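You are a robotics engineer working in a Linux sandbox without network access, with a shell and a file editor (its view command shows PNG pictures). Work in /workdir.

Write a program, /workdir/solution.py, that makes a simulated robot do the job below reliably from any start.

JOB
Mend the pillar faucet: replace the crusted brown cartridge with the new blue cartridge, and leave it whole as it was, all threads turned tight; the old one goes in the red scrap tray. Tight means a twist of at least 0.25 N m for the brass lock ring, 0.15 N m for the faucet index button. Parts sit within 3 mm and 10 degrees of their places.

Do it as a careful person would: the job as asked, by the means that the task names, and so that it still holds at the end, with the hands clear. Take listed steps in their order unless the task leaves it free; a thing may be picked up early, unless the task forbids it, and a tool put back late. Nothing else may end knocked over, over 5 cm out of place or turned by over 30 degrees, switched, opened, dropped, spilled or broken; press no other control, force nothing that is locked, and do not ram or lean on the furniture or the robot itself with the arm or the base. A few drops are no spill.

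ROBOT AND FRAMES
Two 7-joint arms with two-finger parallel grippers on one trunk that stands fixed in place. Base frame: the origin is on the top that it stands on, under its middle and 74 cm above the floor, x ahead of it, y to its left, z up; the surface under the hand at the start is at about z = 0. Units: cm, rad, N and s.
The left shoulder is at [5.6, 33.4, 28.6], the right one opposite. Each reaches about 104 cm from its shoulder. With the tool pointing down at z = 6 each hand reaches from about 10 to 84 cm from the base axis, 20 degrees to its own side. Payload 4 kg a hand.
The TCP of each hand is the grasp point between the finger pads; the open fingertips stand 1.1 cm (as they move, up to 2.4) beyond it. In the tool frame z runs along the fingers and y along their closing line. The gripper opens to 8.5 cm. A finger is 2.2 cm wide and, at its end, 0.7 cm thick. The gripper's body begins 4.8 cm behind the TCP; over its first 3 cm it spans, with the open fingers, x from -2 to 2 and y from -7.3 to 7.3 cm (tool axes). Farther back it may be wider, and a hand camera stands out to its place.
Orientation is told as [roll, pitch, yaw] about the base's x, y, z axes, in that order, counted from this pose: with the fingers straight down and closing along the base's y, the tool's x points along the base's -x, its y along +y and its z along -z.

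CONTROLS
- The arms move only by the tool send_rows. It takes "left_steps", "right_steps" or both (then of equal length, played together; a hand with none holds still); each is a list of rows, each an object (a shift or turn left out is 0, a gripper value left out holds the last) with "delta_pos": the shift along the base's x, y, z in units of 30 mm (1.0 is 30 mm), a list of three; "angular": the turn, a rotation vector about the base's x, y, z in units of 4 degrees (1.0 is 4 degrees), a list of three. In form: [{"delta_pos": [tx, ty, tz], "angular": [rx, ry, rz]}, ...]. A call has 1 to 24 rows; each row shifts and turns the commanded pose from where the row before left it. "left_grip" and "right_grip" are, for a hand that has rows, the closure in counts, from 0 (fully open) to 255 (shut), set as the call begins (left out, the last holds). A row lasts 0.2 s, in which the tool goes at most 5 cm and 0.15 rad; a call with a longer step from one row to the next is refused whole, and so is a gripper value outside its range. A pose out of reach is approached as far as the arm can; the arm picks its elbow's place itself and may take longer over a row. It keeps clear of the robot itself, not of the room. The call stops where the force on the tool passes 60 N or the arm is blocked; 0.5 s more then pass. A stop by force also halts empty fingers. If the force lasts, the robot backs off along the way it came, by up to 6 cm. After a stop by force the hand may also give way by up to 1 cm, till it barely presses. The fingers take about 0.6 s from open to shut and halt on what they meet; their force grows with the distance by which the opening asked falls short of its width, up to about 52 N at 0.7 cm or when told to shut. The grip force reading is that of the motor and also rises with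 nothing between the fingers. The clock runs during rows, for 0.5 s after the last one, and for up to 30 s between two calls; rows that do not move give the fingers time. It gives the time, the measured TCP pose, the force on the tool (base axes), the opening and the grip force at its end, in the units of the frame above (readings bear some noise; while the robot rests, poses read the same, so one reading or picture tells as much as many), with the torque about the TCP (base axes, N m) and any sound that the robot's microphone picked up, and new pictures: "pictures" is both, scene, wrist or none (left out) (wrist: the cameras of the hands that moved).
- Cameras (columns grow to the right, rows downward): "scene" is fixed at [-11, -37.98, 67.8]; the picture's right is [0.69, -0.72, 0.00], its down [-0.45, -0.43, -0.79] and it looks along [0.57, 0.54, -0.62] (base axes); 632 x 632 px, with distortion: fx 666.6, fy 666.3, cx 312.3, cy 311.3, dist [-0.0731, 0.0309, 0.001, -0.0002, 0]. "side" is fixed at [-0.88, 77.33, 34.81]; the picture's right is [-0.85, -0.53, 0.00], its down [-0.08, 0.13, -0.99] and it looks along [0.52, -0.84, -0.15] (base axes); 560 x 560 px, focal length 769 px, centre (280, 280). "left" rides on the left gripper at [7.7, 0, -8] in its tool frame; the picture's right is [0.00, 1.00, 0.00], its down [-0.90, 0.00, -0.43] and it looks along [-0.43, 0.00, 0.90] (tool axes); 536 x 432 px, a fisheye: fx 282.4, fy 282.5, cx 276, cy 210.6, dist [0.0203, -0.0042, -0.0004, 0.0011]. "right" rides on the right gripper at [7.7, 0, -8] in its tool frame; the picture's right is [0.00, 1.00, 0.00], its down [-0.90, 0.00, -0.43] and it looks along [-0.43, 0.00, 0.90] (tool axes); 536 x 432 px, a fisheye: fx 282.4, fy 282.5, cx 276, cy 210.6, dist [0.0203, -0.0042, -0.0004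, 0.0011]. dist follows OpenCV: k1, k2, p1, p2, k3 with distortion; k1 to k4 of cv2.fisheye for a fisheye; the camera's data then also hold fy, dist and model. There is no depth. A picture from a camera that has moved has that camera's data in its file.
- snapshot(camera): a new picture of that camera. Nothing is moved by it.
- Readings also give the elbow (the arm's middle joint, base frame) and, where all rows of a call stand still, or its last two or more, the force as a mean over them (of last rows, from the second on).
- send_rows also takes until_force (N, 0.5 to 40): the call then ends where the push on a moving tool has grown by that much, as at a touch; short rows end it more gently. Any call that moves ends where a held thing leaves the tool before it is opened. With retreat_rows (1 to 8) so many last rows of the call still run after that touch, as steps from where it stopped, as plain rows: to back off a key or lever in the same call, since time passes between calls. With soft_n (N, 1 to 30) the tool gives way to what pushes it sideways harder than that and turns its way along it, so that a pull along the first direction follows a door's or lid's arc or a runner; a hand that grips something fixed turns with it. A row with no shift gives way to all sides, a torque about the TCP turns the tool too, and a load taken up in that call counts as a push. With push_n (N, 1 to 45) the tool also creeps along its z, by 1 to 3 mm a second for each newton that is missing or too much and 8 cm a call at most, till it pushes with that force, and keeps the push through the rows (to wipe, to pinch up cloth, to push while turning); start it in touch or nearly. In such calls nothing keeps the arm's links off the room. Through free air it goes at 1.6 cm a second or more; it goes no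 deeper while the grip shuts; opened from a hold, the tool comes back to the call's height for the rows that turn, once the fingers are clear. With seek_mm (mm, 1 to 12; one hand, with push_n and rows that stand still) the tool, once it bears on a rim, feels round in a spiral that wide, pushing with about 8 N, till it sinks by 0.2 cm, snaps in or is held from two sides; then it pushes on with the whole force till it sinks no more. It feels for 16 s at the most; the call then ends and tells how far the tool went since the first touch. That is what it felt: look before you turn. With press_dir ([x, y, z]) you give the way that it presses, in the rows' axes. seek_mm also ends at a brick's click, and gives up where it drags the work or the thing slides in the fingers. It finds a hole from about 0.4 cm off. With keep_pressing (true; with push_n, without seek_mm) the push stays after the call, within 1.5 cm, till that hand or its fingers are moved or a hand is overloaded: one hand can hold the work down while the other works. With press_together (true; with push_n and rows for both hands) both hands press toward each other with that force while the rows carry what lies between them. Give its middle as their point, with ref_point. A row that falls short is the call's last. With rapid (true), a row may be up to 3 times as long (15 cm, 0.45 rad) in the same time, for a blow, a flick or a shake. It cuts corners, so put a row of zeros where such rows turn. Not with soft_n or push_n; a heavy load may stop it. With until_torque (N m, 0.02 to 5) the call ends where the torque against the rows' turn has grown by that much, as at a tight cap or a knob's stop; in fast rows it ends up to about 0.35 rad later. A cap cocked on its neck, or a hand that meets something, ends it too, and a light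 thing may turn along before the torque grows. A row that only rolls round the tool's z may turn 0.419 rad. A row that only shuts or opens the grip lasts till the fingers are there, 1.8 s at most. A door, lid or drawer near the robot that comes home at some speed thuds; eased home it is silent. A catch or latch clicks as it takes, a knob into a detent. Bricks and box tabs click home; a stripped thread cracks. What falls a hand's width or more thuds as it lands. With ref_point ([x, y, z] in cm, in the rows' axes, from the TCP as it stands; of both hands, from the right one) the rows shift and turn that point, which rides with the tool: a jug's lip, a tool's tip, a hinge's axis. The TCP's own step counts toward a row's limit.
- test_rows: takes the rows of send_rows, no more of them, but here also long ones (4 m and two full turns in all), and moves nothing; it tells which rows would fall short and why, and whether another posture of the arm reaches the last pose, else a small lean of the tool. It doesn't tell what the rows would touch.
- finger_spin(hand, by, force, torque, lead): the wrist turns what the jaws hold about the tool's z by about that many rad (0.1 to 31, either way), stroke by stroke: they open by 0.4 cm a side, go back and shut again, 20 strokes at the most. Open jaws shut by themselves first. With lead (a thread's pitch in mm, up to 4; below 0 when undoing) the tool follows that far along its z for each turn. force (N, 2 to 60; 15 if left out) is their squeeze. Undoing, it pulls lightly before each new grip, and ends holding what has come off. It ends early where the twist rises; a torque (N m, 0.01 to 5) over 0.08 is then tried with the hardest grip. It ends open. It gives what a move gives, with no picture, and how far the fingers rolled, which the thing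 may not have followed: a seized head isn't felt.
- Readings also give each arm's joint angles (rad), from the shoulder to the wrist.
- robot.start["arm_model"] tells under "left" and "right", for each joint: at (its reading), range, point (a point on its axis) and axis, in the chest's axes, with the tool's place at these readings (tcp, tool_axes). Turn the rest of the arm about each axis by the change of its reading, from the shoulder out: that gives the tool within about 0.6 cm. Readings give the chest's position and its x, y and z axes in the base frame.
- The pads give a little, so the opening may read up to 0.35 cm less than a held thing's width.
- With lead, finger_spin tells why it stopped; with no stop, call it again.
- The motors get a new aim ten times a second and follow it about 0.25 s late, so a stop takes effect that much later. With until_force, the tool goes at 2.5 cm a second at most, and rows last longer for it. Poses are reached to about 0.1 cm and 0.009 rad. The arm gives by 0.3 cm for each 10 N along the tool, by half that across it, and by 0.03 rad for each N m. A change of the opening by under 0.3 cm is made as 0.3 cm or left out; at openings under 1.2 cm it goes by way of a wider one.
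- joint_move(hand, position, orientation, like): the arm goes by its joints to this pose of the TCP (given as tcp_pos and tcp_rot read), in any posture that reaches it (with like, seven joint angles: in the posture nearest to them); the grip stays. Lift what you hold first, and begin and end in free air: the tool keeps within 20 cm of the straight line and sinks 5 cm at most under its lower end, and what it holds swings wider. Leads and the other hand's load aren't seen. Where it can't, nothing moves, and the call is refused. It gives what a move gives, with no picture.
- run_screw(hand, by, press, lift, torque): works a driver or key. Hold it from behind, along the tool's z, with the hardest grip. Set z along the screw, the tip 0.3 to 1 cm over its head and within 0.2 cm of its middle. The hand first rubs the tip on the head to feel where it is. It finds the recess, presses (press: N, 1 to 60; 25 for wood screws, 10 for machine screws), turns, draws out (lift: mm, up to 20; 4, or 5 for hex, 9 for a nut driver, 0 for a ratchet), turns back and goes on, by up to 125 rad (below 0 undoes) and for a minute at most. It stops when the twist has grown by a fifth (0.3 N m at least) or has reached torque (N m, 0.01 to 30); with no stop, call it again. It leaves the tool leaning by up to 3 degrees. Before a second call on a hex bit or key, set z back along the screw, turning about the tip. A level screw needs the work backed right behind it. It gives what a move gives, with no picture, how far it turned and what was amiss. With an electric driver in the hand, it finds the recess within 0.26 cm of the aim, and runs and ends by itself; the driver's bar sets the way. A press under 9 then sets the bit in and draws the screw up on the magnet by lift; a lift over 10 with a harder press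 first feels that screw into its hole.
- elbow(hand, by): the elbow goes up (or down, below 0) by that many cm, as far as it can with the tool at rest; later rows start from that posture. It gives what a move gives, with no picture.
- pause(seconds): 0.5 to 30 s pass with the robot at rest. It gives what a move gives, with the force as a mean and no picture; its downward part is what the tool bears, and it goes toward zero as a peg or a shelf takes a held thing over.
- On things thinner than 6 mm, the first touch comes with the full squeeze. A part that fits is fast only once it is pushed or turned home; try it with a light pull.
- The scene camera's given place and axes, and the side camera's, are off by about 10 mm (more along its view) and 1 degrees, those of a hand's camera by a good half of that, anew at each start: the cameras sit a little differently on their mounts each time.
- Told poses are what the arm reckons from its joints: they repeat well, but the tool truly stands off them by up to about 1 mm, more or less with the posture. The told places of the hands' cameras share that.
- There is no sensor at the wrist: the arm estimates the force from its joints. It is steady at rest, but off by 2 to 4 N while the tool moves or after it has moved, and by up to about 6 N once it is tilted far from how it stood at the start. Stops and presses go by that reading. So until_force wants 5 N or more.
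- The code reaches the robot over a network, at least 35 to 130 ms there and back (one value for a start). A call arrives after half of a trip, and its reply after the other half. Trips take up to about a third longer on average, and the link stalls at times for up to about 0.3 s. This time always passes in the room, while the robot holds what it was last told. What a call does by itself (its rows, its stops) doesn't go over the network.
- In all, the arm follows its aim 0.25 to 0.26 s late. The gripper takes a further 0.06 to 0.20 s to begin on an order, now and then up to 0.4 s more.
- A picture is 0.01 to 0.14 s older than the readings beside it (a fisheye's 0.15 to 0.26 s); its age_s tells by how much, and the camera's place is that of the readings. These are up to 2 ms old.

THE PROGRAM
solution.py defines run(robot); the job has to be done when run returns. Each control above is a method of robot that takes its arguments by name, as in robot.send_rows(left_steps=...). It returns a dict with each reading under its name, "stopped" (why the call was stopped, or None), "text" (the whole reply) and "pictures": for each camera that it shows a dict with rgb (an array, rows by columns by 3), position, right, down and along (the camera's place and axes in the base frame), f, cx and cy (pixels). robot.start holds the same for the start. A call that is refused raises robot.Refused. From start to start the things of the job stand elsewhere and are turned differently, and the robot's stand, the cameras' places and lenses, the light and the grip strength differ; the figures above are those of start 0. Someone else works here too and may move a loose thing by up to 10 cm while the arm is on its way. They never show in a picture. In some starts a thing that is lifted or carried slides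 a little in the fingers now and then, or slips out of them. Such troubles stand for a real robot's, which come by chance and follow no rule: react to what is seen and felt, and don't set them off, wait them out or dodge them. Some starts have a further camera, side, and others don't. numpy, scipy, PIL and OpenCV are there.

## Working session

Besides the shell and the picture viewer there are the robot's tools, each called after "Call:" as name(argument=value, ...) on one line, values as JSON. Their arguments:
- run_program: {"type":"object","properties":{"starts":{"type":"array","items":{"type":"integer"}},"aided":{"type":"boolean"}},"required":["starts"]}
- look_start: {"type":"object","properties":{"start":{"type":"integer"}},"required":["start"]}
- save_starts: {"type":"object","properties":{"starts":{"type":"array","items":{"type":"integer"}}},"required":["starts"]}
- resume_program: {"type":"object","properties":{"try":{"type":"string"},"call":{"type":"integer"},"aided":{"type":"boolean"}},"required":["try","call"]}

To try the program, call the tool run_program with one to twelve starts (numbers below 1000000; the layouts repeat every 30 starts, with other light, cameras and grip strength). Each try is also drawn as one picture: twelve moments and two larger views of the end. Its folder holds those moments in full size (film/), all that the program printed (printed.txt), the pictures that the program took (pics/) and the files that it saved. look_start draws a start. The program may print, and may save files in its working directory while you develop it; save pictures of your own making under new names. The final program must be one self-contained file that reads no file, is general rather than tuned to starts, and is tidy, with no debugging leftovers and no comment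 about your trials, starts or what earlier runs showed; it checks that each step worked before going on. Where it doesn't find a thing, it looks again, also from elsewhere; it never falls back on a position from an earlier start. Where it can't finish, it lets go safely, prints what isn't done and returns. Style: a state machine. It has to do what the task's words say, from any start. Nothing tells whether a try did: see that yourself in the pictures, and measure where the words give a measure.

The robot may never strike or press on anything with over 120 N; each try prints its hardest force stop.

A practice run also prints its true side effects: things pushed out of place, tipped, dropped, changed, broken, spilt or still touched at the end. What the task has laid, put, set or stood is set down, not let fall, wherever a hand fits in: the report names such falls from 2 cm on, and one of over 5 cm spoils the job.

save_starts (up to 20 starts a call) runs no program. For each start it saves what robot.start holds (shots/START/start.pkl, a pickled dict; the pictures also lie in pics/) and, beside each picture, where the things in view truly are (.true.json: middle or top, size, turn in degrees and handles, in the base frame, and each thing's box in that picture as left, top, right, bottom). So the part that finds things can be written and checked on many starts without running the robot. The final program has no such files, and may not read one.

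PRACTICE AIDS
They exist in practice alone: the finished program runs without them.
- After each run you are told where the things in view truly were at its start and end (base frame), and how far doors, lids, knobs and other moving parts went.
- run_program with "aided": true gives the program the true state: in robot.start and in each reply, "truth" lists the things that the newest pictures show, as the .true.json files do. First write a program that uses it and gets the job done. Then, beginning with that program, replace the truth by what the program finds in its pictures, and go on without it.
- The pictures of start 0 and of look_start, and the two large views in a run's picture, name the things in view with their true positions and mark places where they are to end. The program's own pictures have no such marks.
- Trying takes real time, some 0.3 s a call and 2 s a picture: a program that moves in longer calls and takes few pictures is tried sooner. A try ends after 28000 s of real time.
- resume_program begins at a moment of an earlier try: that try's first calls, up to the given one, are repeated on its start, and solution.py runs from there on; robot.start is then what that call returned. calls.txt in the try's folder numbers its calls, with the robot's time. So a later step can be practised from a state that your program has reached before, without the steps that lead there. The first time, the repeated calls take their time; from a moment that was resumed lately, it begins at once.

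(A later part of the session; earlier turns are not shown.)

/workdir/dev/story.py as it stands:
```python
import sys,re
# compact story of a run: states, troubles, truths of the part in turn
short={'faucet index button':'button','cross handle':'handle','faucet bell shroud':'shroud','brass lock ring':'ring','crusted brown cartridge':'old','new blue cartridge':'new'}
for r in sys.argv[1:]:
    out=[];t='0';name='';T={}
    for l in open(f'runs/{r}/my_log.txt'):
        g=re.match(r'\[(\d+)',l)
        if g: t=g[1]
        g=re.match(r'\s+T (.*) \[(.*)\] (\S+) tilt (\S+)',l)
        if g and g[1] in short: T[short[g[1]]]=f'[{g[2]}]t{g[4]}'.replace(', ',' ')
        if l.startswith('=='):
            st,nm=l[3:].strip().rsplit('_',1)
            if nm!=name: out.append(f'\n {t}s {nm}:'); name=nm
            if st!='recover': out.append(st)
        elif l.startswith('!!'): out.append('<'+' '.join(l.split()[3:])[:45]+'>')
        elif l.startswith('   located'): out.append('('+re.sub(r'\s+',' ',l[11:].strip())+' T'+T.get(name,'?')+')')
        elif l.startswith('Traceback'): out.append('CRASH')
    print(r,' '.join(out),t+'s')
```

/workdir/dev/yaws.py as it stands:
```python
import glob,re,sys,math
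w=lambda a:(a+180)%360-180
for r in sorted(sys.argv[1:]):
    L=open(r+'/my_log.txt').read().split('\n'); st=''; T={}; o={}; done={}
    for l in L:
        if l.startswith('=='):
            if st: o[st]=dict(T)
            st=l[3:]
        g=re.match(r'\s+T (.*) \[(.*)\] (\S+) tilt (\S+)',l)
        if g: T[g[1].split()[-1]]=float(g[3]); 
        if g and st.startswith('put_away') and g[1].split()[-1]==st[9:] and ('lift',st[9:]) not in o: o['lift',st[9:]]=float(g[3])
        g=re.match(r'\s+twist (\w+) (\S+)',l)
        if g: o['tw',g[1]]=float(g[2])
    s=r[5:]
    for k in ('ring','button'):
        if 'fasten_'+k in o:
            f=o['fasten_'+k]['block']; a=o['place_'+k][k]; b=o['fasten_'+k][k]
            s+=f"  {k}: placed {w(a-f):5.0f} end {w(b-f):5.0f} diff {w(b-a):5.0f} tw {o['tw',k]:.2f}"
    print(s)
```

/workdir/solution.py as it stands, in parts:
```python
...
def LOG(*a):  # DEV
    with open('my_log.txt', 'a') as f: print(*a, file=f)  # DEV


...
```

Call:
run_program(starts=[121,124,126,129,130,133,135,138,141,143,147,148], aided=true)

```text
start 121: the program ran to its end; ended at 1107 s after 672 calls; force stops 0; side effects: none; picture: runs/053_start121/film.png
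truly, at the start (base frame, cm): pillar faucet on its stone block middle [27.2, 10.9, 5.4], turned -92.0 degrees; new blue cartridge middle [22.6, 31.0, 4.8], turned 138.0 degrees; cross handle middle [27.2, 8.9, 12.8], turned -92.0 degrees; faucet bell shroud middle [27.2, 8.9, 10.3], turned -92.0 degrees; faucet index button middle [27.2, 8.9, 14.4], turned -92.0 degrees; red scrap tray top [29.5, -5.0, 1.2], turned -87.0 degrees; red scrap tray middle [29.5, -5.0, 2.0], turned -87.0 degrees; left sliding door middle [80.0, 17.0, 29.5], slid to 51.9 (shut 0.0, open 51.9); faucet leaflet middle [61.5, 2.4, 13.3], turned -89.0 degrees; grey work board middle [32.0, 12.1, 0.4], turned -87.0 degrees
truly, at the end (base frame, cm): pillar faucet on its stone block middle [27.3, 10.9, 5.4], turned -92.0 degrees; new blue cartridge middle [27.3, 9.0, 10.8], turned -92.0 degrees; cross handle middle [39.5, 9.9, 1.7], turned -75.0 degrees; brass lock ring middle [35.5, 2.5, 1.7], turned -71.0 degrees; faucet bell shroud middle [40.1, 19.0, 2.3], turned -108.0 degrees; faucet index button middle [30.1, 23.5, 1.5], turned -30.0 degrees; crusted brown cartridge middle [28.4, -3.2, 5.2], turned -140.0 degrees; red scrap tray top [29.5, -4.9, 1.2], turned -88.0 degrees; grey work board middle [32.1, 12.2, 0.4], turned -87.0 degrees; red scrap tray middle [29.5, -4.9, 2.0], turned -88.0 degrees; faucet leaflet middle [61.5, 2.4, 13.3], turned -89.0 degrees
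truly, parts that move: left sliding door slides from 0 (shut) to 519 (open) mm: 519 at the start, 519 to 519 on the way, 519 at the end
drops [('away', 'button'), ('place', 'ring')]
!! PICK ring the fingers do not get round the lock ri
!! PICK ring the fingers did not close on the part
!! PICK ring the fingers do not get round the lock ri
!! PICK ring the fingers do not get round the lock ri
!! PICK ring the fingers do not get round the lock ri
!! PICK ring the fingers do not get round the lock ri
!! PICK ring the fingers do not get round the lock ri
Stopped because the fingers do not get round the lock ring. Not done: fit the lock ring, fit the bell shroud, fit the cross handle, fit the index button.

start 124: the program ran to its end; ended at 1460 s after 829 calls; force stops 0; side effects: none; picture: runs/053_start124/film.png
truly, at the start (base frame, cm): pillar faucet on its stone block middle [29.7, 9.6, 5.4], turned -79.0 degrees; new blue cartridge middle [18.6, 23.0, 4.8], turned -77.0 degrees; cross handle middle [30.1, 7.7, 12.8], turned -79.0 degrees; faucet bell shroud middle [30.1, 7.7, 10.3], turned -79.0 degrees; faucet index button middle [30.1, 7.7, 14.4], turned -79.0 degrees; red scrap tray top [24.7, -8.0, 1.2], turned -88.0 degrees; faucet leaflet middle [54.7, 8.3, 13.3], turned -89.0 degrees; red scrap tray middle [24.7, -8.0, 2.0], turned -88.0 degrees; left sliding door middle [75.0, 22.0, 29.5], slid to 51.9 (shut 0.0, open 51.9); grey work board middle [27.7, 9.1, 0.4], turned -88.0 degrees
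truly, at the end (base frame, cm): pillar faucet on its stone block middle [29.8, 9.7, 5.4], turned -80.0 degrees; new blue cartridge middle [30.2, 7.8, 10.7], turned -80.0 degrees; cross handle middle [30.2, 7.8, 12.8], turned -80.0 degrees; faucet bell shroud middle [30.2, 7.8, 10.3], turned -79.0 degrees; faucet index button middle [30.2, 7.8, 14.4], turned -80.0 degrees; crusted brown cartridge middle [24.7, -7.9, 5.2], turned 169.0 degrees; red scrap tray top [24.7, -7.9, 1.2], turned -88.0 degrees; grey work board middle [27.8, 9.2, 0.4], turned -88.0 degrees; faucet leaflet middle [54.8, 8.3, 13.3], turned -89.0 degrees; red scrap tray middle [24.7, -7.9, 2.0], turned -88.0 degrees
truly, parts that move: left sliding door slides from 0 (shut) to 519 (open) mm: 519 at the start, 519 to 519 on the way, 519 at the end
drops [('away', 'old'), ('place', 'button')]
!! HAND_OVER old the fingers did not close on the part

start 126: the program ran to its end; ended at 1191 s after 692 calls; force stops 0; side effects: none; picture: runs/053_start126/film.png
truly, at the start (base frame, cm): pillar faucet on its stone block middle [31.4, 12.3, 5.4], turned -92.0 degrees; new blue cartridge middle [23.6, 29.7, 4.8], turned 70.0 degrees; cross handle middle [31.4, 10.3, 12.8], turned -92.0 degrees; faucet bell shroud middle [31.4, 10.3, 10.3], turned -92.0 degrees; faucet index button middle [31.4, 10.3, 14.4], turned -92.0 degrees; red scrap tray top [30.0, -6.6, 1.2], turned -85.0 degrees; faucet leaflet middle [60.9, 16.6, 13.3], turned -93.0 degrees; red scrap tray middle [30.0, -6.6, 2.0], turned -85.0 degrees; left sliding door middle [80.0, 17.0, 29.5], slid to 51.9 (shut 0.0, open 51.9); grey work board middle [32.0, 10.6, 0.4], turned -85.0 degrees
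truly, at the end (base frame, cm): pillar faucet on its stone block middle [31.5, 12.4, 5.4], turned -92.0 degrees; new blue cartridge middle [31.5, 10.4, 10.7], turned -92.0 degrees; cross handle middle [31.5, 10.4, 12.8], turned -92.0 degrees; faucet bell shroud middle [31.4, 10.4, 10.3], turned -92.0 degrees; faucet index button middle [31.4, 10.4, 14.4], turned -110.0 degrees; crusted brown cartridge middle [30.0, -6.5, 5.2], turned -107.0 degrees; red scrap tray top [30.0, -6.6, 1.2], turned -85.0 degrees; grey work board middle [32.0, 10.7, 0.4], turned -85.0 degrees; red scrap tray middle [30.0, -6.6, 2.0], turned -85.0 degrees; faucet leaflet middle [60.9, 16.6, 13.3], turned -93.0 degrees
truly, parts that move: left sliding door slides from 0 (shut) to 519 (open) mm: 519 at the start, 519 to 519 on the way, 519 at the end
drops [('away', 'button'), ('place', 'new')]

start 129: the program ran to its end; ended at 1055 s after 625 calls; force stops 0; side effects: none; picture: runs/053_start129/film.png
truly, at the start (base frame, cm): pillar faucet on its stone block middle [31.7, 9.2, 5.4], turned -82.0 degrees; new blue cartridge middle [23.3, 27.1, 4.8], turned 20.0 degrees; cross handle middle [32.0, 7.2, 12.8], turned -82.0 degrees; faucet bell shroud middle [32.0, 7.2, 10.3], turned -82.0 degrees; faucet index button middle [32.0, 7.2, 14.4], turned -82.0 degrees; red scrap tray top [29.8, -6.7, 1.2], turned -88.0 degrees; faucet leaflet middle [59.5, 26.3, 13.3], turned -89.0 degrees; grey work board middle [32.6, 10.5, 0.4], turned -88.0 degrees; red scrap tray middle [29.8, -6.7, 2.0], turned -88.0 degrees; left sliding door middle [80.0, 22.0, 29.5], slid to 51.9 (shut 0.0, open 51.9)
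truly, at the end (base frame, cm): pillar faucet on its stone block middle [31.7, 9.1, 5.4], turned -82.0 degrees; new blue cartridge middle [32.0, 7.2, 10.7], turned -81.0 degrees; cross handle middle [32.0, 7.2, 12.8], turned 99.0 degrees; faucet bell shroud middle [32.0, 7.1, 10.3], turned -82.0 degrees; faucet index button middle [32.0, 7.1, 14.4], turned -77.0 degrees; crusted brown cartridge middle [29.9, -6.7, 5.2], turned -98.0 degrees; red scrap tray top [29.8, -6.7, 1.2], turned -88.0 degrees; grey work board middle [32.6, 10.5, 0.4], turned -88.0 degrees; red scrap tray middle [29.8, -6.7, 2.0], turned -88.0 degrees; faucet leaflet middle [59.5, 26.3, 13.3], turned -89.0 degrees
truly, parts that move: left sliding door slides from 0 (shut) to 519 (open) mm: 519 at the start, 519 to 519 on the way, 519 at the end
drops [('place', 'button'), ('place', 'handle')]
!! PICK button the index button is no longer where it w

start 130: the program ran to its end; ended at 1364 s after 803 calls; force stops 0; side effects: none; picture: runs/053_start130/film.png
truly, at the start (base frame, cm): pillar faucet on its stone block middle [36.0, 12.0, 5.4], turned -81.0 degrees; new blue cartridge middle [20.7, 7.1, 4.8], turned -138.0 degrees; cross handle middle [36.3, 10.0, 12.8], turned -81.0 degrees; faucet bell shroud middle [36.3, 10.0, 10.3], turned -81.0 degrees; faucet index button middle [36.3, 10.0, 14.4], turned -81.0 degrees; red scrap tray top [30.0, -7.6, 1.2], turned -86.0 degrees; red scrap tray middle [30.0, -7.6, 2.0], turned -86.0 degrees; grey work board middle [32.3, 9.6, 0.4], turned -86.0 degrees; faucet leaflet middle [60.5, 5.7, 13.3], turned -90.0 degrees; left sliding door middle [80.0, 17.0, 29.5], slid to 51.9 (shut 0.0, open 51.9)
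truly, at the end (base frame, cm): pillar faucet on its stone block middle [36.0, 12.1, 5.4], turned -82.0 degrees; new blue cartridge middle [36.3, 10.1, 10.7], turned -82.0 degrees; cross handle middle [36.3, 10.1, 12.8], turned -87.0 degrees; faucet bell shroud middle [36.3, 10.1, 10.3], turned 4.0 degrees; faucet index button middle [36.3, 10.1, 14.4], turned -79.0 degrees; crusted brown cartridge middle [29.9, -7.3, 5.2], turned -99.0 degrees; red scrap tray top [30.0, -7.5, 1.2], turned -86.0 degrees; grey work board middle [32.3, 9.7, 0.4], turned -86.0 degrees; faucet leaflet middle [60.5, 5.7, 13.3], turned -90.0 degrees; red scrap tray middle [30.0, -7.5, 2.0], turned -86.0 degrees; left sliding door middle [80.0, 17.0, 29.5], slid to 51.9 (shut 0.0, open 51.9)
truly, parts that move: left sliding door slides from 0 (shut) to 519 (open) mm: 519 at the start, 519 to 519 on the way, 519 at the end
drops [('away', 'shroud'), ('place', 'button')]
!! PICK button stopped in row 23 (right hand): the forc
!! PICK button stopped in row 16 (right hand): the forc
!! PICK button stopped in row 15 (right hand): the forc

start 133: the program ran to its end; ended at 1309 s after 747 calls; force stops 0; side effects: none; picture: runs/053_start133/film.png
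truly, at the start (base frame, cm): pillar faucet on its stone block middle [18.9, -0.8, 5.4], turned -83.0 degrees; new blue cartridge middle [16.7, 12.0, 4.8], turned 38.0 degrees; cross handle middle [19.1, -2.7, 12.8], turned -83.0 degrees; faucet bell shroud middle [19.1, -2.7, 10.3], turned -83.0 degrees; faucet index button middle [19.1, -2.7, 14.4], turned -83.0 degrees; red scrap tray top [21.0, -17.7, 1.2], turned -87.0 degrees; left sliding door middle [70.0, 2.0, 29.5], slid to 51.9 (shut 0.0, open 51.9); faucet leaflet middle [51.1, -9.3, 13.3], turned -91.0 degrees; red scrap tray middle [21.0, -17.7, 2.0], turned -87.0 degrees; grey work board middle [23.7, -0.6, 0.4], turned -87.0 degrees
truly, at the end (base frame, cm): pillar faucet on its stone block middle [18.9, -1.0, 5.4], turned -85.0 degrees; new blue cartridge middle [19.0, -3.0, 10.7], turned -85.0 degrees; cross handle middle [19.0, -3.0, 12.8], turned -85.0 degrees; faucet bell shroud middle [19.0, -3.0, 10.3], turned -83.0 degrees; faucet index button middle [19.0, -3.0, 14.4], turned -83.0 degrees; crusted brown cartridge middle [22.4, -16.3, 5.2], turned -100.0 degrees; red scrap tray top [21.0, -17.7, 1.2], turned -87.0 degrees; grey work board middle [23.7, -0.6, 0.4], turned -87.0 degrees; red scrap tray middle [21.0, -17.7, 2.0], turned -87.0 degrees; faucet leaflet middle [51.1, -9.3, 13.3], turned -91.0 degrees
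truly, parts that move: left sliding door slides from 0 (shut) to 519 (open) mm: 519 at the start, 519 to 519 on the way, 519 at the end
drops [('place', 'button'), ('place', 'new')]
!! PLACE ring the part slipped out of the fingers

start 135: the program ran to its end; ended at 1054 s after 634 calls; force stops 0; side effects: tp old was dropped, not set down; picture: runs/053_start135/film.png
truly, at the start (base frame, cm): pillar faucet on its stone block middle [20.9, -1.8, 5.4], turned -99.0 degrees; new blue cartridge middle [18.0, 12.6, 4.8], turned 110.0 degrees; cross handle middle [20.6, -3.7, 12.8], turned -99.0 degrees; faucet bell shroud middle [20.6, -3.7, 10.3], turned -99.0 degrees; faucet index button middle [20.6, -3.7, 14.4], turned -99.0 degrees; crusted brown cartridge middle [20.6, -3.7, 10.7], turned -99.0 degrees; red scrap tray top [20.8, -17.4, 1.2], turned -89.0 degrees; left sliding door middle [70.0, 2.0, 29.5], slid to 51.9 (shut 0.0, open 51.9); faucet leaflet middle [50.9, -5.2, 13.3], turned -92.0 degrees; red scrap tray middle [20.8, -17.4, 2.0], turned -89.0 degrees; grey work board middle [24.0, -0.4, 0.4], turned -89.0 degrees
truly, at the end (base frame, cm): pillar faucet on its stone block middle [20.9, -2.0, 5.4], turned -98.0 degrees; new blue cartridge middle [20.7, -3.9, 10.7], turned -98.0 degrees; cross handle middle [20.6, -4.0, 12.8], turned -98.0 degrees; faucet bell shroud middle [20.6, -4.0, 10.3], turned 4.0 degrees; faucet index button middle [20.6, -4.0, 14.4], turned -94.0 degrees; crusted brown cartridge middle [24.4, -17.1, 2.7], turned 166.0 degrees; red scrap tray top [20.9, -17.3, 1.2], turned -89.0 degrees; grey work board middle [24.1, -0.4, 0.4], turned -89.0 degrees; red scrap tray middle [20.9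, -17.3, 2.0], turned -89.0 degrees; faucet leaflet middle [50.9, -5.2, 13.3], turned -92.0 degrees
truly, parts that move: left sliding door slides from 0 (shut) to 519 (open) mm: 519 at the start, 519 to 519 on the way, 519 at the end
drops [('away', 'button'), ('away', 'old')]
!! PUT_AWAY shroud the part slipped out of the fingers
!! TAKE_OFF ring the part slipped out of the fingers

start 138: the program ran to its end; ended at 1396 s after 889 calls; force stops 0; side effects: none; picture: runs/053_start138/film.png
truly, at the start (base frame, cm): pillar faucet on its stone block middle [31.4, 8.3, 5.4], turned -82.0 degrees; new blue cartridge middle [26.5, 31.2, 4.8], turned 10.0 degrees; cross handle middle [31.7, 6.3, 12.8], turned -82.0 degrees; faucet bell shroud middle [31.7, 6.3, 10.3], turned -82.0 degrees; faucet index button middle [31.7, 6.3, 14.4], turned -82.0 degrees; red scrap tray top [28.9, -8.5, 1.2], turned -93.0 degrees; faucet leaflet middle [60.6, 15.1, 13.3], turned -94.0 degrees; red scrap tray middle [28.9, -8.5, 2.0], turned -93.0 degrees; grey work board middle [33.2, 8.4, 0.4], turned -93.0 degrees; left sliding door middle [80.0, 17.0, 29.5], slid to 51.9 (shut 0.0, open 51.9)
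truly, at the end (base frame, cm): pillar faucet on its stone block middle [31.5, 8.4, 5.4], turned -82.0 degrees; new blue cartridge middle [31.8, 6.4, 10.7], turned -83.0 degrees; cross handle middle [31.8, 6.4, 12.8], turned -82.0 degrees; faucet bell shroud middle [31.7, 6.4, 10.3], turned -82.0 degrees; faucet index button middle [39.3, 8.4, 1.5], turned -129.0 degrees; crusted brown cartridge middle [28.9, -8.3, 5.2], turned -98.0 degrees; red scrap tray top [29.0, -8.3, 1.2], turned -93.0 degrees; faucet leaflet middle [60.6, 15.1, 13.3], turned -94.0 degrees; grey work board middle [33.2, 8.5, 0.4], turned -93.0 degrees; red scrap tray middle [29.0, -8.3, 2.0], turned -93.0 degrees; left sliding door middle [80.0, 17.0, 29.5], slid to 51.9 (shut 0.0, open 51.9)
truly, parts that move: left sliding door slides from 0 (shut) to 519 (open) mm: 519 at the start, 519 to 519 on the way, 519 at the end
drops [('place', 'button'), ('place', 'ring')]
!! PICK new the part slipped out of the fingers
!! PICK_FALLEN button the fingers do not get round the index b
!! PICK_FALLEN button the hand does not get to its place
!! PICK_FALLEN button the hand does not get to its place
!! PICK_FALLEN button the hand does not get to its place
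!! PICK_FALLEN button the hand does not get to its place
!! PICK_FALLEN button stopped in row 21 (right hand): the forc
!! PICK_FALLEN button the hand does not get to its place
!! PICK_FALLEN button stopped in row 24 (right hand): the forc
Stopped because stopped in row 24 (right hand): the force on the tool changed by as much as was asked; the commanded pose now lies on the row's line, as far along as the tool got. Not done: fit the index button.

start 141: the program ran to its end; ended at 1007 s after 599 calls; force stops 0; side effects: none; picture: runs/053_start141/film.png
truly, at the start (base frame, cm): pillar faucet on its stone block middle [27.5, 9.0, 5.4], turned -110.0 degrees; new blue cartridge middle [15.7, 19.7, 4.8], turned 165.0 degrees; cross handle middle [26.8, 7.2, 12.8], turned -110.0 degrees; faucet bell shroud middle [26.8, 7.2, 10.3], turned -110.0 degrees; faucet index button middle [26.8, 7.2, 14.4], turned -110.0 degrees; red scrap tray top [24.4, -7.2, 1.2], turned -90.0 degrees; faucet leaflet middle [55.6, 2.3, 13.3], turned -94.0 degrees; red scrap tray middle [24.4, -7.2, 2.0], turned -90.0 degrees; left sliding door middle [75.0, 12.0, 29.5], slid to 51.9 (shut 0.0, open 51.9); grey work board middle [28.0, 9.7, 0.4], turned -90.0 degrees
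truly, at the end (base frame, cm): pillar faucet on its stone block middle [27.6, 9.0, 5.4], turned -110.0 degrees; new blue cartridge middle [26.9, 7.1, 10.7], turned -110.0 degrees; cross handle middle [26.9, 7.1, 12.8], turned -110.0 degrees; faucet bell shroud middle [26.9, 7.1, 10.3], turned -111.0 degrees; faucet index button middle [26.9, 7.1, 14.4], turned -109.0 degrees; crusted brown cartridge middle [24.3, -7.2, 5.2], turned -126.0 degrees; red scrap tray top [24.4, -7.2, 1.2], turned -90.0 degrees; grey work board middle [28.0, 9.7, 0.4], turned -90.0 degrees; red scrap tray middle [24.4, -7.2, 2.0], turned -90.0 degrees; faucet leaflet middle [55.6, 2.3, 13.3], turned -94.0 degrees
truly, parts that move: left sliding door slides from 0 (shut) to 519 (open) mm: 519 at the start, 519 to 519 on the way, 519 at the end
drops [('away', 'button'), ('place', 'new')]

start 143: the program ran to its end; ended at 1287 s after 782 calls; force stops 0; side effects: none; picture: runs/053_start143/film.png
truly, at the start (base frame, cm): pillar faucet on its stone block middle [32.3, 7.3, 5.4], turned -89.0 degrees; new blue cartridge middle [21.1, 22.4, 4.8], turned -101.0 degrees; cross handle middle [32.3, 5.3, 12.8], turned -89.0 degrees; faucet bell shroud middle [32.3, 5.3, 10.3], turned -89.0 degrees; faucet index button middle [32.3, 5.3, 14.4], turned -89.0 degrees; red scrap tray top [29.4, -8.5, 1.2], turned -91.0 degrees; red scrap tray middle [29.4, -8.5, 2.0], turned -91.0 degrees; faucet leaflet middle [59.4, 6.1, 13.3], turned -91.0 degrees; grey work board middle [33.2, 8.4, 0.4], turned -91.0 degrees; left sliding door middle [80.0, 17.0, 29.5], slid to 51.9 (shut 0.0, open 51.9)
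truly, at the end (base frame, cm): pillar faucet on its stone block middle [32.4, 7.2, 5.4], turned -90.0 degrees; new blue cartridge middle [32.4, 5.2, 10.7], turned -89.0 degrees; cross handle middle [32.4, 5.2, 12.8], turned -89.0 degrees; faucet bell shroud middle [32.4, 5.2, 10.3], turned -91.0 degrees; faucet index button middle [32.4, 5.2, 14.4], turned -91.0 degrees; crusted brown cartridge middle [29.6, -8.5, 5.2], turned -105.0 degrees; red scrap tray top [29.5, -8.5, 1.2], turned -91.0 degrees; grey work board middle [33.3, 8.4, 0.4], turned -91.0 degrees; red scrap tray middle [29.5, -8.5, 2.0], turned -91.0 degrees; faucet leaflet middle [59.4, 6.1, 13.3], turned -91.0 degrees
truly, parts that move: left sliding door slides from 0 (shut) to 519 (open) mm: 519 at the start, 519 to 519 on the way, 519 at the end
drops [('place', 'button'), ('place', 'new')]
!! PICK button the index button is no longer where it w

start 147: the program ran to its end; ended at 1358 s after 802 calls; force stops 0; side effects: none; picture: runs/053_start147/film.png
truly, at the start (base frame, cm): pillar faucet on its stone block middle [27.3, 6.7, 5.4], turned -95.0 degrees; new blue cartridge middle [24.4, 22.0, 4.8], turned 11.0 degrees; cross handle middle [27.1, 4.7, 12.8], turned -95.0 degrees; faucet bell shroud middle [27.1, 4.7, 10.3], turned -95.0 degrees; faucet index button middle [27.1, 4.7, 14.4], turned -95.0 degrees; red scrap tray top [24.4, -9.1, 1.2], turned -93.0 degrees; red scrap tray middle [24.4, -9.1, 2.0], turned -93.0 degrees; faucet leaflet middle [55.7, 6.4, 13.3], turned -88.0 degrees; grey work board middle [28.8, 7.7, 0.4], turned -93.0 degrees; left sliding door middle [75.0, 12.0, 29.5], slid to 51.9 (shut 0.0, open 51.9)
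truly, at the end (base frame, cm): pillar faucet on its stone block middle [27.3, 6.7, 5.4], turned -96.0 degrees; new blue cartridge middle [27.0, 4.7, 10.7], turned -96.0 degrees; cross handle middle [27.0, 4.8, 12.8], turned -96.0 degrees; faucet bell shroud middle [27.0, 4.7, 10.3], turned -96.0 degrees; faucet index button middle [27.0, 4.7, 14.4], turned -92.0 degrees; crusted brown cartridge middle [24.3, -9.1, 5.2], turned -110.0 degrees; red scrap tray top [24.4, -9.0, 1.2], turned -93.0 degrees; grey work board middle [28.8, 7.8, 0.4], turned -93.0 degrees; red scrap tray middle [24.4, -9.0, 2.0], turned -93.0 degrees; faucet leaflet middle [55.7, 6.4, 13.3], turned -88.0 degrees
truly, parts that move: left sliding door slides from 0 (shut) to 519 (open) mm: 519 at the start, 519 to 519 on the way, 519 at the end
drops [('away', 'button'), ('place', 'new')]
!! STAND_UP button a place is out of reach
!! PICK shroud the bell shroud is no longer where it wa

start 148: the program ran to its end; ended at 1122 s after 678 calls; force stops 0; side effects: none; picture: runs/053_start148/film.png
truly, at the start (base frame, cm): pillar faucet on its stone block middle [35.3, 4.0, 5.4], turned -91.0 degrees; new blue cartridge middle [22.8, 19.1, 4.8], turned -111.0 degrees; cross handle middle [35.3, 2.0, 12.8], turned -91.0 degrees; faucet bell shroud middle [35.3, 2.0, 10.3], turned -91.0 degrees; faucet index button middle [35.3, 2.0, 14.4], turned -91.0 degrees; red scrap tray top [31.2, -14.4, 1.2], turned -89.0 degrees; faucet leaflet middle [60.7, 2.3, 13.3], turned -87.0 degrees; red scrap tray middle [31.2, -14.4, 2.0], turned -89.0 degrees; grey work board middle [34.4, 2.6, 0.4], turned -89.0 degrees; left sliding door middle [80.0, 12.0, 29.5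], slid to 51.9 (shut 0.0, open 51.9)
truly, at the end (base frame, cm): pillar faucet on its stone block middle [35.2, 3.9, 5.4], turned -92.0 degrees; new blue cartridge middle [35.2, 1.9, 10.7], turned -92.0 degrees; cross handle middle [35.1, 1.9, 12.8], turned -92.0 degrees; faucet bell shroud middle [35.1, 1.9, 10.3], turned -93.0 degrees; faucet index button middle [35.1, 1.9, 14.4], turned -91.0 degrees; crusted brown cartridge middle [31.2, -14.4, 5.2], turned -106.0 degrees; red scrap tray top [31.1, -14.5, 1.2], turned -89.0 degrees; grey work board middle [34.3, 2.6, 0.4], turned -89.0 degrees; faucet leaflet middle [60.7, 2.3, 13.3], turned -87.0 degrees; red scrap tray middle [31.1, -14.5, 2.0], turned -89.0 degrees
truly, parts that move: left sliding door slides from 0 (shut) to 519 (open) mm: 519 at the start, 519 to 519 on the way, 519 at the end
drops [('away', 'button'), ('away', 'ring')]
!! PICK button the index button is no longer where it w
```

```bash
cd /workdir; ./final.sh; grep -c "FaultJob\|LOG" solution.py; for r in runs/053_*; do echo "$r $(grep -h 'lettering' $r/my_log.txt | tr -s ' ' | tr '\n' ';') $(grep -h 'rests [rb]' $r/my_log.txt | tr -s ' '| tr '\n' ';')"; done; python3 dev/yaws.py runs/053_*; python3 dev/story.py 053_start121 | cut -c1-170 | tail -75
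```

```text
used once: ['__add__', '__neg__', 'fasten', 'finish', 'give_up', 'hand_over', 'locate', 'pick', 'pick_fallen', 'put_away', 'recover', 'stand_up', 'survey', 'take_off']
undefined: ['refusal']
1494 lines, longest 128 over 130: 0
0
runs/053_start121  
runs/053_start124  lettering -14 fit 0.91; lettering 20 fit 0.95; lettering 0 fit 0.92;  rests ring -0.11; rests button 0.09;
runs/053_start126  lettering 138 fit 0.94; lettering 0 fit 0.95;  rests ring -0.1; rests button 0.09;
runs/053_start129  lettering -13 fit 0.93; lettering 146 fit 0.92; lettering 0 fit 0.95;  rests ring -0.02; rests button 0.14;
runs/053_start130  lettering -21 fit 0.93; lettering 0 fit 0.94; lettering 121 fit 0.94; lettering 0 fit 0.97;  rests ring -0.09; rests button 0.06;
runs/053_start133  lettering -1 fit 0.92; lettering -158 fit 0.91; lettering 0 fit 0.90;  rests ring -0.14; rests button 0.08;
runs/053_start135  lettering 126 fit 0.94; lettering 1 fit 0.94;  rests ring -0.12; rests button 0.04;
runs/053_start138  lettering -13 fit 0.97;  rests ring -0.04;
runs/053_start141  lettering 110 fit 0.93; lettering -180 fit 0.53; lettering -6 fit 0.89;  rests ring -0.02; rests button 0.08;
runs/053_start143  lettering -1 fit 0.94; lettering 144 fit 0.88; lettering 0 fit 0.95;  rests ring -0.03; rests button 0.08;
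runs/053_start147  lettering -140 fit 0.92; lettering 0 fit 0.89; lettering 0 fit 0.96;  rests ring 0.04; rests button 0.08;
runs/053_start148  lettering 170 fit 0.94; lettering 0 fit 0.94; lettering 0 fit 0.93;  rests ring 0.44; rests button 0.08;
053_start121
053_start124  ring: placed    18 end     9 diff    -9 tw 0.73  button: placed    10 end    -1 diff   -11 tw 0.40
053_start126  ring: placed    10 end     1 diff    -9 tw 0.74  button: placed     9 end   -18 diff   -27 tw 0.43
053_start129  ring: placed     9 end    -2 diff   -11 tw 0.81  button: placed    10 end     5 diff    -5 tw 0.26
053_start130  ring: placed    14 end     4 diff   -10 tw 0.60  button: placed     9 end     2 diff    -7 tw 0.31
053_start133  ring: placed   122 end   103 diff   -19 tw 0.73  button: placed     9 end     1 diff    -8 tw 0.32
053_start135  ring: placed   -53 end   -63 diff   -10 tw 0.58  button: placed    10 end     4 diff    -6 tw 0.29
053_start138  ring: placed   130 end   122 diff    -8 tw 0.77
053_start141  ring: placed    16 end     9 diff    -7 tw 0.74  button: placed     7 end     1 diff    -6 tw 0.38
053_start143  ring: placed    12 end     1 diff   -11 tw 0.79  button: placed     9 end    -2 diff   -11 tw 0.38
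053_start147  ring: placed     4 end    -5 diff    -9 tw 0.60  button: placed     8 end     3 diff    -5 tw 0.37
053_start148  ring: placed   137 end   126 diff   -11 tw 0.87  button: placed     9 end     0 diff    -9 tw 0.40
053_start121 
 0s button: survey take_off put_away <test drop> locate (button [32.37 7.35] 0 T[32.3 7.4 3.7]t0) pick put_away 
 188s handle: take_off put_away 
 224s shroud: take_off put_away 
 299s ring: take_off put_away 
 398s old: take_off put_away 
 472s new: pick place fasten 
 592s ring: pick place <test drop> locate (ring [35.74 3.54] 0 T[35.6 3.6 1.7]t0) pick <the fingers do not get round the lock ring> locate (ring [35.72 3.56] 0 T[35.6 3.6
```

```bash
cd /workdir && python3 dev/story.py 053_start121 | tail -2 | cut -c1-1200; awk '/DROP ring/{p=1} p' runs/053_start121/my_log.txt | grep -v "find \|agree\|height" | awk '/== pick_ring/{c++} c>=1 && c<=3' | grep -v "n=3 d=\[0.0 0.0 0.0\]\|elbow" | cut -c1-175 | head -90
```

```text
 472s new: pick place fasten 
 592s ring: pick place <test drop> locate (ring [35.74 3.54] 0 T[35.6 3.6 1.7]t0) pick <the fingers do not get round the lock ring> locate (ring [35.72 3.56] 0 T[35.6 3.6 1.7]t0) pick <the fingers did not close on the part> locate (ring [35.57 2.51] 0 T[35.5 2.5 1.7]t0) pick <the fingers do not get round the lock ring> locate (ring [35.57 2.5 ] 0 T[35.5 2.5 1.7]t0) pick <the fingers do not get round the lock ring> locate (ring [35.58 2.53] 0 T[35.5 2.5 1.7]t0) pick <the fingers do not get round the lock ring> locate (ring [35.51 2.5 ] 0 T[35.5 2.5 1.7]t0) pick <the fingers do not get round the lock ring> locate (ring [35.51 2.51] 0 T[35.5 2.5 1.7]t0) pick <the fingers do not get round the lock ring> locate (ring [35.49 2.5 ] 0 T[35.5 2.5 1.7]t0) give_up 1106s
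== pick_ring
[649.6] r n=24 d=[-0.26 0.18 0.0] w=3.35 o=6.0: p=[35.84 3.57 19.5] rot=[0.002 -0.002 -1.36] F=[0.6 -2.7 0.1] Tz=-0.07 w=5.96 gf=0.0 j7=0.726 e=[23 -21 65]
[651.4] r n=6 d=[-0.07 0.04 0.0] w=0.84 o=6.0: p=[35.8 3.67 19.42] rot=[0.0 -0.002 -0.52] F=[1.1 -2.0 -0.7] Tz=0.03 w=5.96 gf=0.1 j7=1.464 e=[25 -22 64]
   look 49
   seen ring [35.63  3.54] -180.0
[659.5] r n=24 d=[-0.14 -0.13 0.0] w=-3.27 o=6.0: p=[35.43 3.39 19.38] rot=[0.0 -0.002 2.492] F=[1.5 -3.1 0.6] Tz=0.04 w=5.96 gf=0.0 j7=-1.314 e=[14 -14 65]
[660.3] r n=1 d=[-0.01 -0.01 0.0] w=-0.14 o=6.0: p=[35.46 3.38 19.41] rot=[-0.002 -0.002 2.353] F=[1.5 -3.0 1.8] Tz=0.19 w=5.96 gf=0.0 j7=-1.436 e=[14 -14 65]
[665.8] r n=24 d=[0.0 -0.0 -11.91] w=0.00 o=None: p=[35.53 3.35 7.46] rot=[0.0 -0.002 2.355] F=[1.9 -2.9 0.8] Tz=0.12 w=5.96 gf=0.1 j7=-1.349 e=[17 -9 61]
[666.8] r n=2 d=[0.0 -0.0 -0.99] w=0.00 o=None: p=[35.51 3.4 6.4] rot=[-0.002 -0.002 2.355] F=[1.2 -2.1 1.1] Tz=-0.01 w=5.96 gf=0.1 j7=-1.342 e=[18 -8 61]
   look 50
   seen ring [35.82  3.47] -180.0
[669.0] r n=1 d=[0.19 -0.07 0.0] w=-0.00 o=None: p=[35.74 3.33 6.43] rot=[-0.002 -0.002 2.355] F=[-0.1 -1.9 0.8] Tz=-0.06 w=5.96 gf=0.0 j7=-1.337 e=[18 -8 61]
[670.8] r n=5 d=[0.0 0.0 -2.15] w=-0.00 o=None: p=[35.73 3.32 5.12] rot=[0.002 -0.002 2.354] F=[-0.1 -2.3 3.2] Tz=0.08 w=5.96 gf=1.2 j7=-1.33 e=[19 -8 60]
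     | stopped in row 5 (right hand): the force on the tool changed by as much as was asked; the commanded pose now lies on the row's line, as far along as t
!! PICK ring the fingers do not get round the lock ring
== recover_ring
   look 51
[673.0] r n=1 d=[0.0 0.0 0.0] w=0.00 o=6.0: p=[35.73 3.33 5.13] rot=[0.0 -0.002 2.354] F=[0.0 -2.5 2.7] Tz=0.09 w=5.96 gf=0.8 j7=-1.328 e=[19 -8 60]
[675.6] r n=10 d=[0.0 0.0 14.38] w=-0.00 o=None: p=[35.65 3.3 19.45] rot=[-0.002 -0.002 2.355] F=[0.5 -2.1 -1.2] Tz=0.12 w=5.96 gf=0.1 j7=-1.442 e=[14 -14 65]
== locate_ring
[677.0] r n=3 d=[-3.56 8.73 0.05] w=0.00 o=None: p=[32.1 12.09 19.52] rot=[0.001 0.002 2.356] F=[-1.2 -3.1 -0.2] Tz=-0.02 w=5.96 gf=0.0 j7=-1.614 e=[13 -10 63]
[680.6] r n=9 d=[0.0 0.0 0.0] w=3.40 o=None: p=[32.1 12.07 19.46] rot=[0.0 0.004 -0.52] F=[-0.1 -1.0 1.2] Tz=0.03 w=5.96 gf=0.0 j7=0.929 e=[36 -19 54]
[685.8] r n=3 d=[3.75 -8.59 -0.02] w=-0.00 o=6.0: p=[35.81 3.55 19.45] rot=[0.0 0.004 -0.521] F=[0.7 -1.4 1.4] Tz=-0.01 w=5.96 gf=0.0 j7=1.754 e=[19 -18 66]
   look 52
[688.0] r n=1 d=[0.26 -0.14 0.0] w=0.00 o=None: p=[36.08 3.44 19.47] rot=[0.002 0.004 -0.521] F=[0.6 -1.5 1.4] Tz=0.01 w=5.96 gf=0.2 j7=1.759 e=[19 -18 66]
   look 53
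[690.7] r n=2 d=[0.0 0.0 0.0] w=-0.79 o=None: p=[36.09 3.46 19.46] rot=[-0.002 0.004 -1.312] F=[-0.8 -1.6 0.5] Tz=0.13 w=5.96 gf=0.1 j7=1.274 e=[13 -12 64]
   look 54
[695.1] r n=6 d=[-0.02 -0.13 0.04] w=-0.79 o=None: p=[36.13 3.29 19.47] rot=[0.0 0.002 -2.094] F=[-0.9 -1.4 1.1] Tz=0.1 w=5.96 gf=0.1 j7=0.524 e=[12 -11 64]
   look 55
[701.1] r n=10 d=[-0.06 0.05 0.0] w=-1.31 o=None: p=[36.05 3.38 19.55] rot=[0.001 -0.003 2.88] F=[0.7 -2.8 -0.1] Tz=0.15 w=5.96 gf=0.1 j7=-0.885 e=[14 -13 65]
   look 56
[703.6] r n=3 d=[-3.99 8.69 0.0] w=0.00 o=None: p=[32.01 12.13 19.48] rot=[0.002 0.004 2.88] F=[0.6 -2.9 0.4] Tz=0.1 w=5.96 gf=0.1 j7=-1.054 e=[12 -9 62]
[705.9] r n=4 d=[0.0 0.0 0.0] w=-1.31 o=None: p=[32.05 12.03 19.5] rot=[0.004 0.003 1.573] F=[-0.6 -1.7 -0.3] Tz=-0.05 w=5.96 gf=0.0 j7=-1.873 e=[2 2 51]
[710.1] r n=3 d=[4.06 -8.72 -0.07] w=0.00 o=None: p=[36.1 3.27 19.52] rot=[0.004 0.002 1.571] F=[1.5 -1.7 0.7] Tz=0.07 w=5.96 gf=0.2 j7=-2.217 e=[14 -14 65]
   look 57
   located ring [35.72  3.56] 0
== pick_ring
[712.9] r n=3 d=[-3.99 8.69 0.0] w=0.00 o=None: p=[32.09 11.99 19.45] rot=[0.002 0.009 1.571] F=[1.7 -2.3 0.5] Tz=0.11 w=5.96 gf=0.0 j7=-2.396 e=[13 -9 63]
[717.2] r n=11 d=[0.0 0.0 0.0] w=4.19 o=None: p=[32.13 11.96 19.49] rot=[0.004 0.002 -0.525] F=[0.5 -1.8 0.9] Tz=0.07 w=5.96 gf=0.0 j7=0.895 e=[37 -19 53]
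[721.7] r n=3 d=[3.61 -8.41 0.04] w=-0.00 o=6.0: p=[35.72 3.63 19.48] rot=[0.002 0.002 -0.52] F=[1.0 -1.4 0.3] Tz=0.09 w=5.96 gf=0.1 j7=1.515 e=[24 -22 65]
   look 58
   seen ring [35.66  3.52] -180.0
[724.7] r n=4 d=[-0.06 -0.04 0.0] w=0.52 o=6.0: p=[35.67 3.6 19.44] rot=[0.005 0.0 0.005] F=[-0.8 -1.6 1.4] Tz=0.01 w=5.96 gf=0.0 j7=1.979 e=[25 -23 65]
[731.2] r n=24 d=[0.01 -0.08 -11.87] w=-0.00 o=None: p=[35.66 3.6 7.68] rot=[0.004 0.0 0.004] F=[0.2 -2.2 0.3] Tz=0.19 w=5.96 gf=0.2 j7=1.957 e=[28 -17 61]
[732.4] r n=2 d=[0.0 -0.01 -0.99] w=0.00 o=None: p=[35.63 3.58 6.7] rot=[0.005 0.0 0.004] F=[1.4 -1.9 1.0] Tz=0.07 w=5.96 gf=0.1 j7=1.948 e=[28 -17 60]
   look 59
   seen ring [35.63  3.52] -180.0
[734.6] r n=1 d=[-0.03 -0.0 0.0] w=-0.00 o=None: p=[35.64 3.58 6.72] rot=[0.005 0.0 0.004] F=[1.0 -1.9 0.9] Tz=0.06 w=5.96 gf=0.1 j7=1.948 e=[28 -17 60]
[736.2] r n=5 d=[0.0 0.0 -2.15] w=-0.00 o=None: p=[35.62 3.66 5.06] rot=[-0.002 -0.002 0.004] F=[-0.4 -2.5 10.4] Tz=0.16 w=6.05 gf=3.2 j7=1.929 e=[29 -16 60]
[737.2] r n=2 d=[0.01 -0.14 -0.61] w=-0.00 o=None: p=[35.62 3.54 4.32] rot=[-0.004 -0.002 0.004] F=[-0.3 -2.0 7.7] Tz=0.09 w=6.15 gf=1.7 j7=1.923 e=[29 -16 59]
[739.2] r n=4 d=[0.0 0.0 -1.2] w=-0.00 o=None: p=[35.72 3.51 3.09] rot=[-0.004 -0.002 0.005] F=[0.6 -1.9 9.0] Tz=0.01 w=6.28 gf=2.6 j7=1.916 e=[30 -15 58]
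[744.8] r n=1 d=[0.0 0.0 0.0] w=0.00 o=0.0: p=[35.67 3.84 3.26] rot=[0.005 -0.003 0.005] F=[-0.8 0.4 9.3] Tz=-0.02 w=2.79 gf=27.8 j7=1.925 e=[29 -15 59]
!! PICK ring the fingers did not close on the part
== recover_ring
   look 60
     T brass lock ring [35.5, 2.5, 1.7] -71.0 tilt 0
     T crusted brown cartridge [28.4, -3.2, 5.1] -140.0 tilt 0
[747.8] r n=1 d=[0.0 0.0 0.0] w=0.00 o=6.0: p=[35.62 3.86 3.37] rot=[0.005 -0.003 0.005] F=[0.0 -0.7 1.7] Tz=0.01 w=6.15 gf=0.1 j7=1.925 e=[29 -15 59]
[750.6] r n=11 d=[0.0 0.0 16.25] w=-0.00 o=None: p=[35.65 3.44 19.12] rot=[0.0 0.004 0.005] F=[0.7 -2.5 0.1] Tz=0.04 w=5.96 gf=0.0 j7=2.026 e=[24 -22 65]
== locate_ring
[751.5] r n=1 d=[0.0 0.0 0.38] w=-0.00 o=None: p=[35.61 3.45 19.45] rot=[0.005 -0.002 -0.004] F=[0.7 -2.9 -0.4] Tz=0.03 w=5.96 gf=0.0 j7=2.019 e=[24 -22 65]
[752.9] r n=4 d=[-0.02 0.08 0.0] w=-0.53 o=6.0: p=[35.6 3.55 19.4] rot=[0.004 -0.002 -0.531] F=[-0.4 -1.8 0.1] Tz=0.2 w=5.96 gf=0.1 j7=1.567 e=[22 -21 65]
   look 61
[755.1] r n=1 d=[0.3 -1.31 0.0] w=0.00 o=None: p=[35.91 2.2 19.37] rot=[0.004 0.0 -0.527] F=[0.4 -0.9 -0.1] Tz=0.16 w=5.96 gf=0.0 j7=1.593 e=[22 -22 66]
   look 62
[758.4] r n=2 d=[0.0 0.0 0.0] w=-0.79 o=None: p=[35.97 2.2 19.47] rot=[0.0 -0.005 -1.311] F=[0.9 -1.5 0.5] Tz=0.09 w=5.96 gf=0.0 j7=1.105 e=[16 -16 66]
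   look 63
[761.0] r n=2 d=[0.0 0.0 0.0] w=-0.79 o=None: p=[35.96 2.18 19.4] rot=[0.002 -0.001 -2.101] F=[0.0 -2.7 0.9] Tz=0.05 w=5.96 gf=0.0 j7=0.642 e=[10 -9 63]
   look 64
[766.9] r n=10 d=[-0.05 0.07 0.08] w=-1.31 o=None: p=[35.9 2.27 19.57] rot=[-0.002 -0.002 2.875] F=[0.7 -3.1 0.9] Tz=0.05 w=5.96 gf=0.1 j7=-0.803 e=[12 -13 65]
   look 65
[770.6] r n=3 d=[-3.85 9.75 -0.07] w=0.00 o=None: p=[32.06 12.07 19.48] rot=[0.002 0.0 2.878] F=[0.8 -1.9 0.2] Tz=0.09 w=5.96 gf=0.1 j7=-1.042 e=[12 -9 62]
[772.2] r n=4 d=[0.0 0.0 0.0] w=-1.31 o=None: p=[32.06 12.11 19.54] rot=[-0.004 -0.005 1.565] F=[-0.1 -2.4 0.2] Tz=0.04 w=5.96 gf=0.0 j7=-1.868 e=[2 2 51]
[777.4] r n=3 d=[3.8 -9.79 0.01] w=0.00 o=None: p=[35.89 2.33 19.48] rot=[-0.002 -0.003 1.569] F=[-0.9 -2.0 0.3] Tz=0.02 w=5.96 gf=0.1 j7=-2.32 e=[16 -17 66]
   look 66
   located ring [35.57  2.51] 0
== pick_ring
[780.9] r n=3 d=[-3.84 9.82 0.0] w=0.00 o=None: p=[32.12 12.06 19.58] rot=[-0.002 -0.004 1.567] F=[0.8 -1.1 -1.4] Tz=0.06 w=5.96 gf=0.1 j7=-2.503 e=[15 -11 63]
[786.0] r n=11 d=[0.0 0.0 0.0] w=4.19 o=None: p=[31.99 12.1 19.51] rot=[-0.002 -0.002 -0.531] F=[0.4 -2.6 0.9] Tz=0.02 w=5.96 gf=0.1 j7=0.923 e=[36 -19 54]
[789.9] r n=3 d=[3.59 -9.61 0.0] w=-0.00 o=6.0: p=[35.6 2.52 19.53] rot=[0.002 0.002 -0.531] F=[0.1 -2.5 -0.3] Tz=0.05 w=5.96 gf=0.1 j7=1.566 e=[22 -22 66]
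   look 67
   seen ring [35.5   2.52] -180.0
[796.2] r n=21 d=[-0.07 0.01 0.0] w=-2.88 o=6.0: p=[35.58 2.49 19.52] rot=[-0.002 -0.003 2.874] F=[0.6 -2.4 1.3] Tz=0.17 w=5.96 gf=0.1 j7=-0.965 e=[15 -16 66]
[801.6] r n=24 d=[0.0 -0.0 -11.91] w=-0.00 o=None: p=[35.57 2.42 7.45] rot=[0.0 -0.004 2.876] F=[1.1 -2.8 0.4] Tz=0.01 w=5.96 gf=0.1 j7=-0.897 e=[19 -11 62]
[802.6] r n=2 d=[0.0 -0.0 -0.99] w=0.00 o=None: p=[35.65 2.52 6.53] rot=[-0.002 -0.004 2.876] F=[0.9 -2.7 -0.1] Tz=0.1 w=5.96 gf=0.1 j7=-0.892 e=[20 -10 61]
   look 68
   seen ring [35.7   2.49] -180.0
[804.8] r n=1 d=[0.2 -0.02 0.0] w=0.00 o=None: p=[35.81 2.47 6.51] rot=[-0.002 -0.004 2.876] F=[0.9 -2.2 -0.3] Tz=-0.01 w=5.96 gf=0.1 j7=-0.888 e=[20 -10 61]
[806.7] r n=5 d=[0.0 0.0 -2.15] w=0.00 o=None: p=[35.83 2.53 5.13] rot=[0.002 -0.002 2.876] F=[-0.7 -2.5 2.3] Tz=0.09 w=5.96 gf=1.0 j7=-0.883 e=[20 -10 60]
```

```bash
cd /workdir && cat dev/pm.py; ls runs/053_start121/my_*ring* | sed 's/.*my_//' | tr '\n' ' ' | cut -c1-900
```

```text
import sys,cv2,numpy as np,pickle
# usage: pm.py out cols scale [crop=x0,y0,x1,y1] files(pkl)...
out,cols,sc=sys.argv[1],int(sys.argv[2]),float(sys.argv[3]); fs=sys.argv[4:]
crop=None
if fs[0].startswith('crop='): crop=list(map(int,fs[0][5:].split(','))); fs=fs[1:]
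ims=[]
for f in fs:
    im=np.ascontiguousarray(pickle.load(open(f,'rb'))['rgb'][:,:,::-1])
    if crop: im=im[crop[1]:crop[3],crop[0]:crop[2]]
    im=cv2.resize(im,None,fx=sc,fy=sc,interpolation=cv2.INTER_CUBIC if sc>1 else cv2.INTER_AREA)
    cv2.putText(im,f.split('start')[-1].replace('my_','')[-30:-4],(3,14),0,0.45,(0,255,255),1)
    ims.append(im)
h=max(i.shape[0] for i in ims);w=max(i.shape[1] for i in ims)
W=np.zeros((h*((len(ims)+cols-1)//cols),w*cols,3),np.uint8)
for k,i in enumerate(ims): W[h*(k//cols):h*(k//cols)+i.shape[0],w*(k%cols):w*(k%cols)+i.shape[1]]=i
cv2.imwrite(out,W)
024_take_off_ring.pkl 025_put_away_ring.pkl 026_put_away_ring.pkl 040_pick_ring.pkl 041_pick_ring.pkl 042_recover_ring.pkl 043_locate_ring.pkl 044_locate_ring.pkl 045_locate_ring.pkl 046_locate_ring.pkl 047_locate_ring.pkl 048_locate_ring.pkl 049_pick_ring.pkl 050_pick_ring.pkl 051_recover_ring.pkl 052_locate_ring.pkl 053_locate_ring.pkl 054_locate_ring.pkl 055_locate_ring.pkl 056_locate_ring.pkl 057_locate_ring.pkl 058_pick_ring.pkl 059_pick_ring.pkl 060_recover_ring.pkl 061_locate_ring.pkl 062_locate_ring.pkl 063_locate_ring.pkl 064_locate_ring.pkl 065_locate_ring.pkl 066_locate_ring.pkl 067_pick_ring.pkl 068_pick_ring.pkl 069_recover_ring.pkl 070_locate_ring.pkl 071_locate_ring.pkl 072_locate_ring.pkl 073_locate_ring.pkl 074_locate_ring.pkl 075_pick_ring.pkl 076_pick_ring.pkl 077_recover_ring.pkl 078_locate_ring.pkl 079_locate_ring.pkl 080_locate_ring.pkl 081_locate_ring.pkl 082_locat
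```

```bash
cd /workdir && python3 dev/pm.py /tmp/a.png 4 0.85 runs/053_start121/my_0{49,50,51,59,60,68,69,77}_*.pkl; grep -c . runs/053_start121/my_log.txt; awk '/DROP ring/{p=1} p' runs/053_start121/my_log.txt | grep -B2 "^!!" | grep "^\[" | cut -c1-150
```

```text
1118
[618.1] r n=3 d=[0.0 0.0 0.0] w=0.00 o=None: p=[36.57 3.51 19.41] rot=[0.0 0.0 -0.185] F=[1.7 -2.4 0.5] Tz=0.01 w=5.96 gf=0.1 j7=1.887 e=[24 -21 65]
[670.8] r n=5 d=[0.0 0.0 -2.15] w=-0.00 o=None: p=[35.73 3.32 5.12] rot=[0.002 -0.002 2.354] F=[-0.1 -2.3 3.2] Tz=0.08 w=5.96 gf=1.2 j7=-1.33 e=[19 -8
[739.2] r n=4 d=[0.0 0.0 -1.2] w=-0.00 o=None: p=[35.72 3.51 3.09] rot=[-0.004 -0.002 0.005] F=[0.6 -1.9 9.0] Tz=0.01 w=6.28 gf=2.6 j7=1.916 e=[30 -15
[744.8] r n=1 d=[0.0 0.0 0.0] w=0.00 o=0.0: p=[35.67 3.84 3.26] rot=[0.005 -0.003 0.005] F=[-0.8 0.4 9.3] Tz=-0.02 w=2.79 gf=27.8 j7=1.925 e=[29 -15 5
[806.7] r n=5 d=[0.0 0.0 -2.15] w=0.00 o=None: p=[35.83 2.53 5.13] rot=[0.002 -0.002 2.876] F=[-0.7 -2.5 2.3] Tz=0.09 w=5.96 gf=1.0 j7=-0.883 e=[20 -1
[867.0] r n=5 d=[0.0 0.0 -2.15] w=0.00 o=None: p=[35.53 2.51 5.14] rot=[0.0 0.0 -0.004] F=[-0.5 -2.2 3.9] Tz=0.03 w=5.96 gf=0.7 j7=2.07 e=[27 -15 61]
[923.2] r n=5 d=[0.0 0.0 -2.15] w=0.00 o=None: p=[35.53 2.6 4.91] rot=[-0.003 -0.001 -1.304] F=[-0.6 -2.8 2.5] Tz=0.01 w=5.96 gf=0.6 j7=0.782 e=[26 -1
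[991.0] r n=5 d=[0.0 0.0 -2.15] w=0.00 o=None: p=[35.69 2.59 5.09] rot=[0.002 -0.002 -2.883] F=[-1.6 -2.0 3.2] Tz=-0.06 w=5.96 gf=0.8 j7=-0.504 e=[22 
[1062.8] r n=4 d=[0.0 0.0 -1.2] w=0.00 o=None: p=[35.09 2.32 4.5] rot=[0.016 0.002 1.843] F=[-0.6 -3.4 3.6] Tz=0.12 w=6.11 gf=0.4 j7=-1.96 e=[21 -10 6
```

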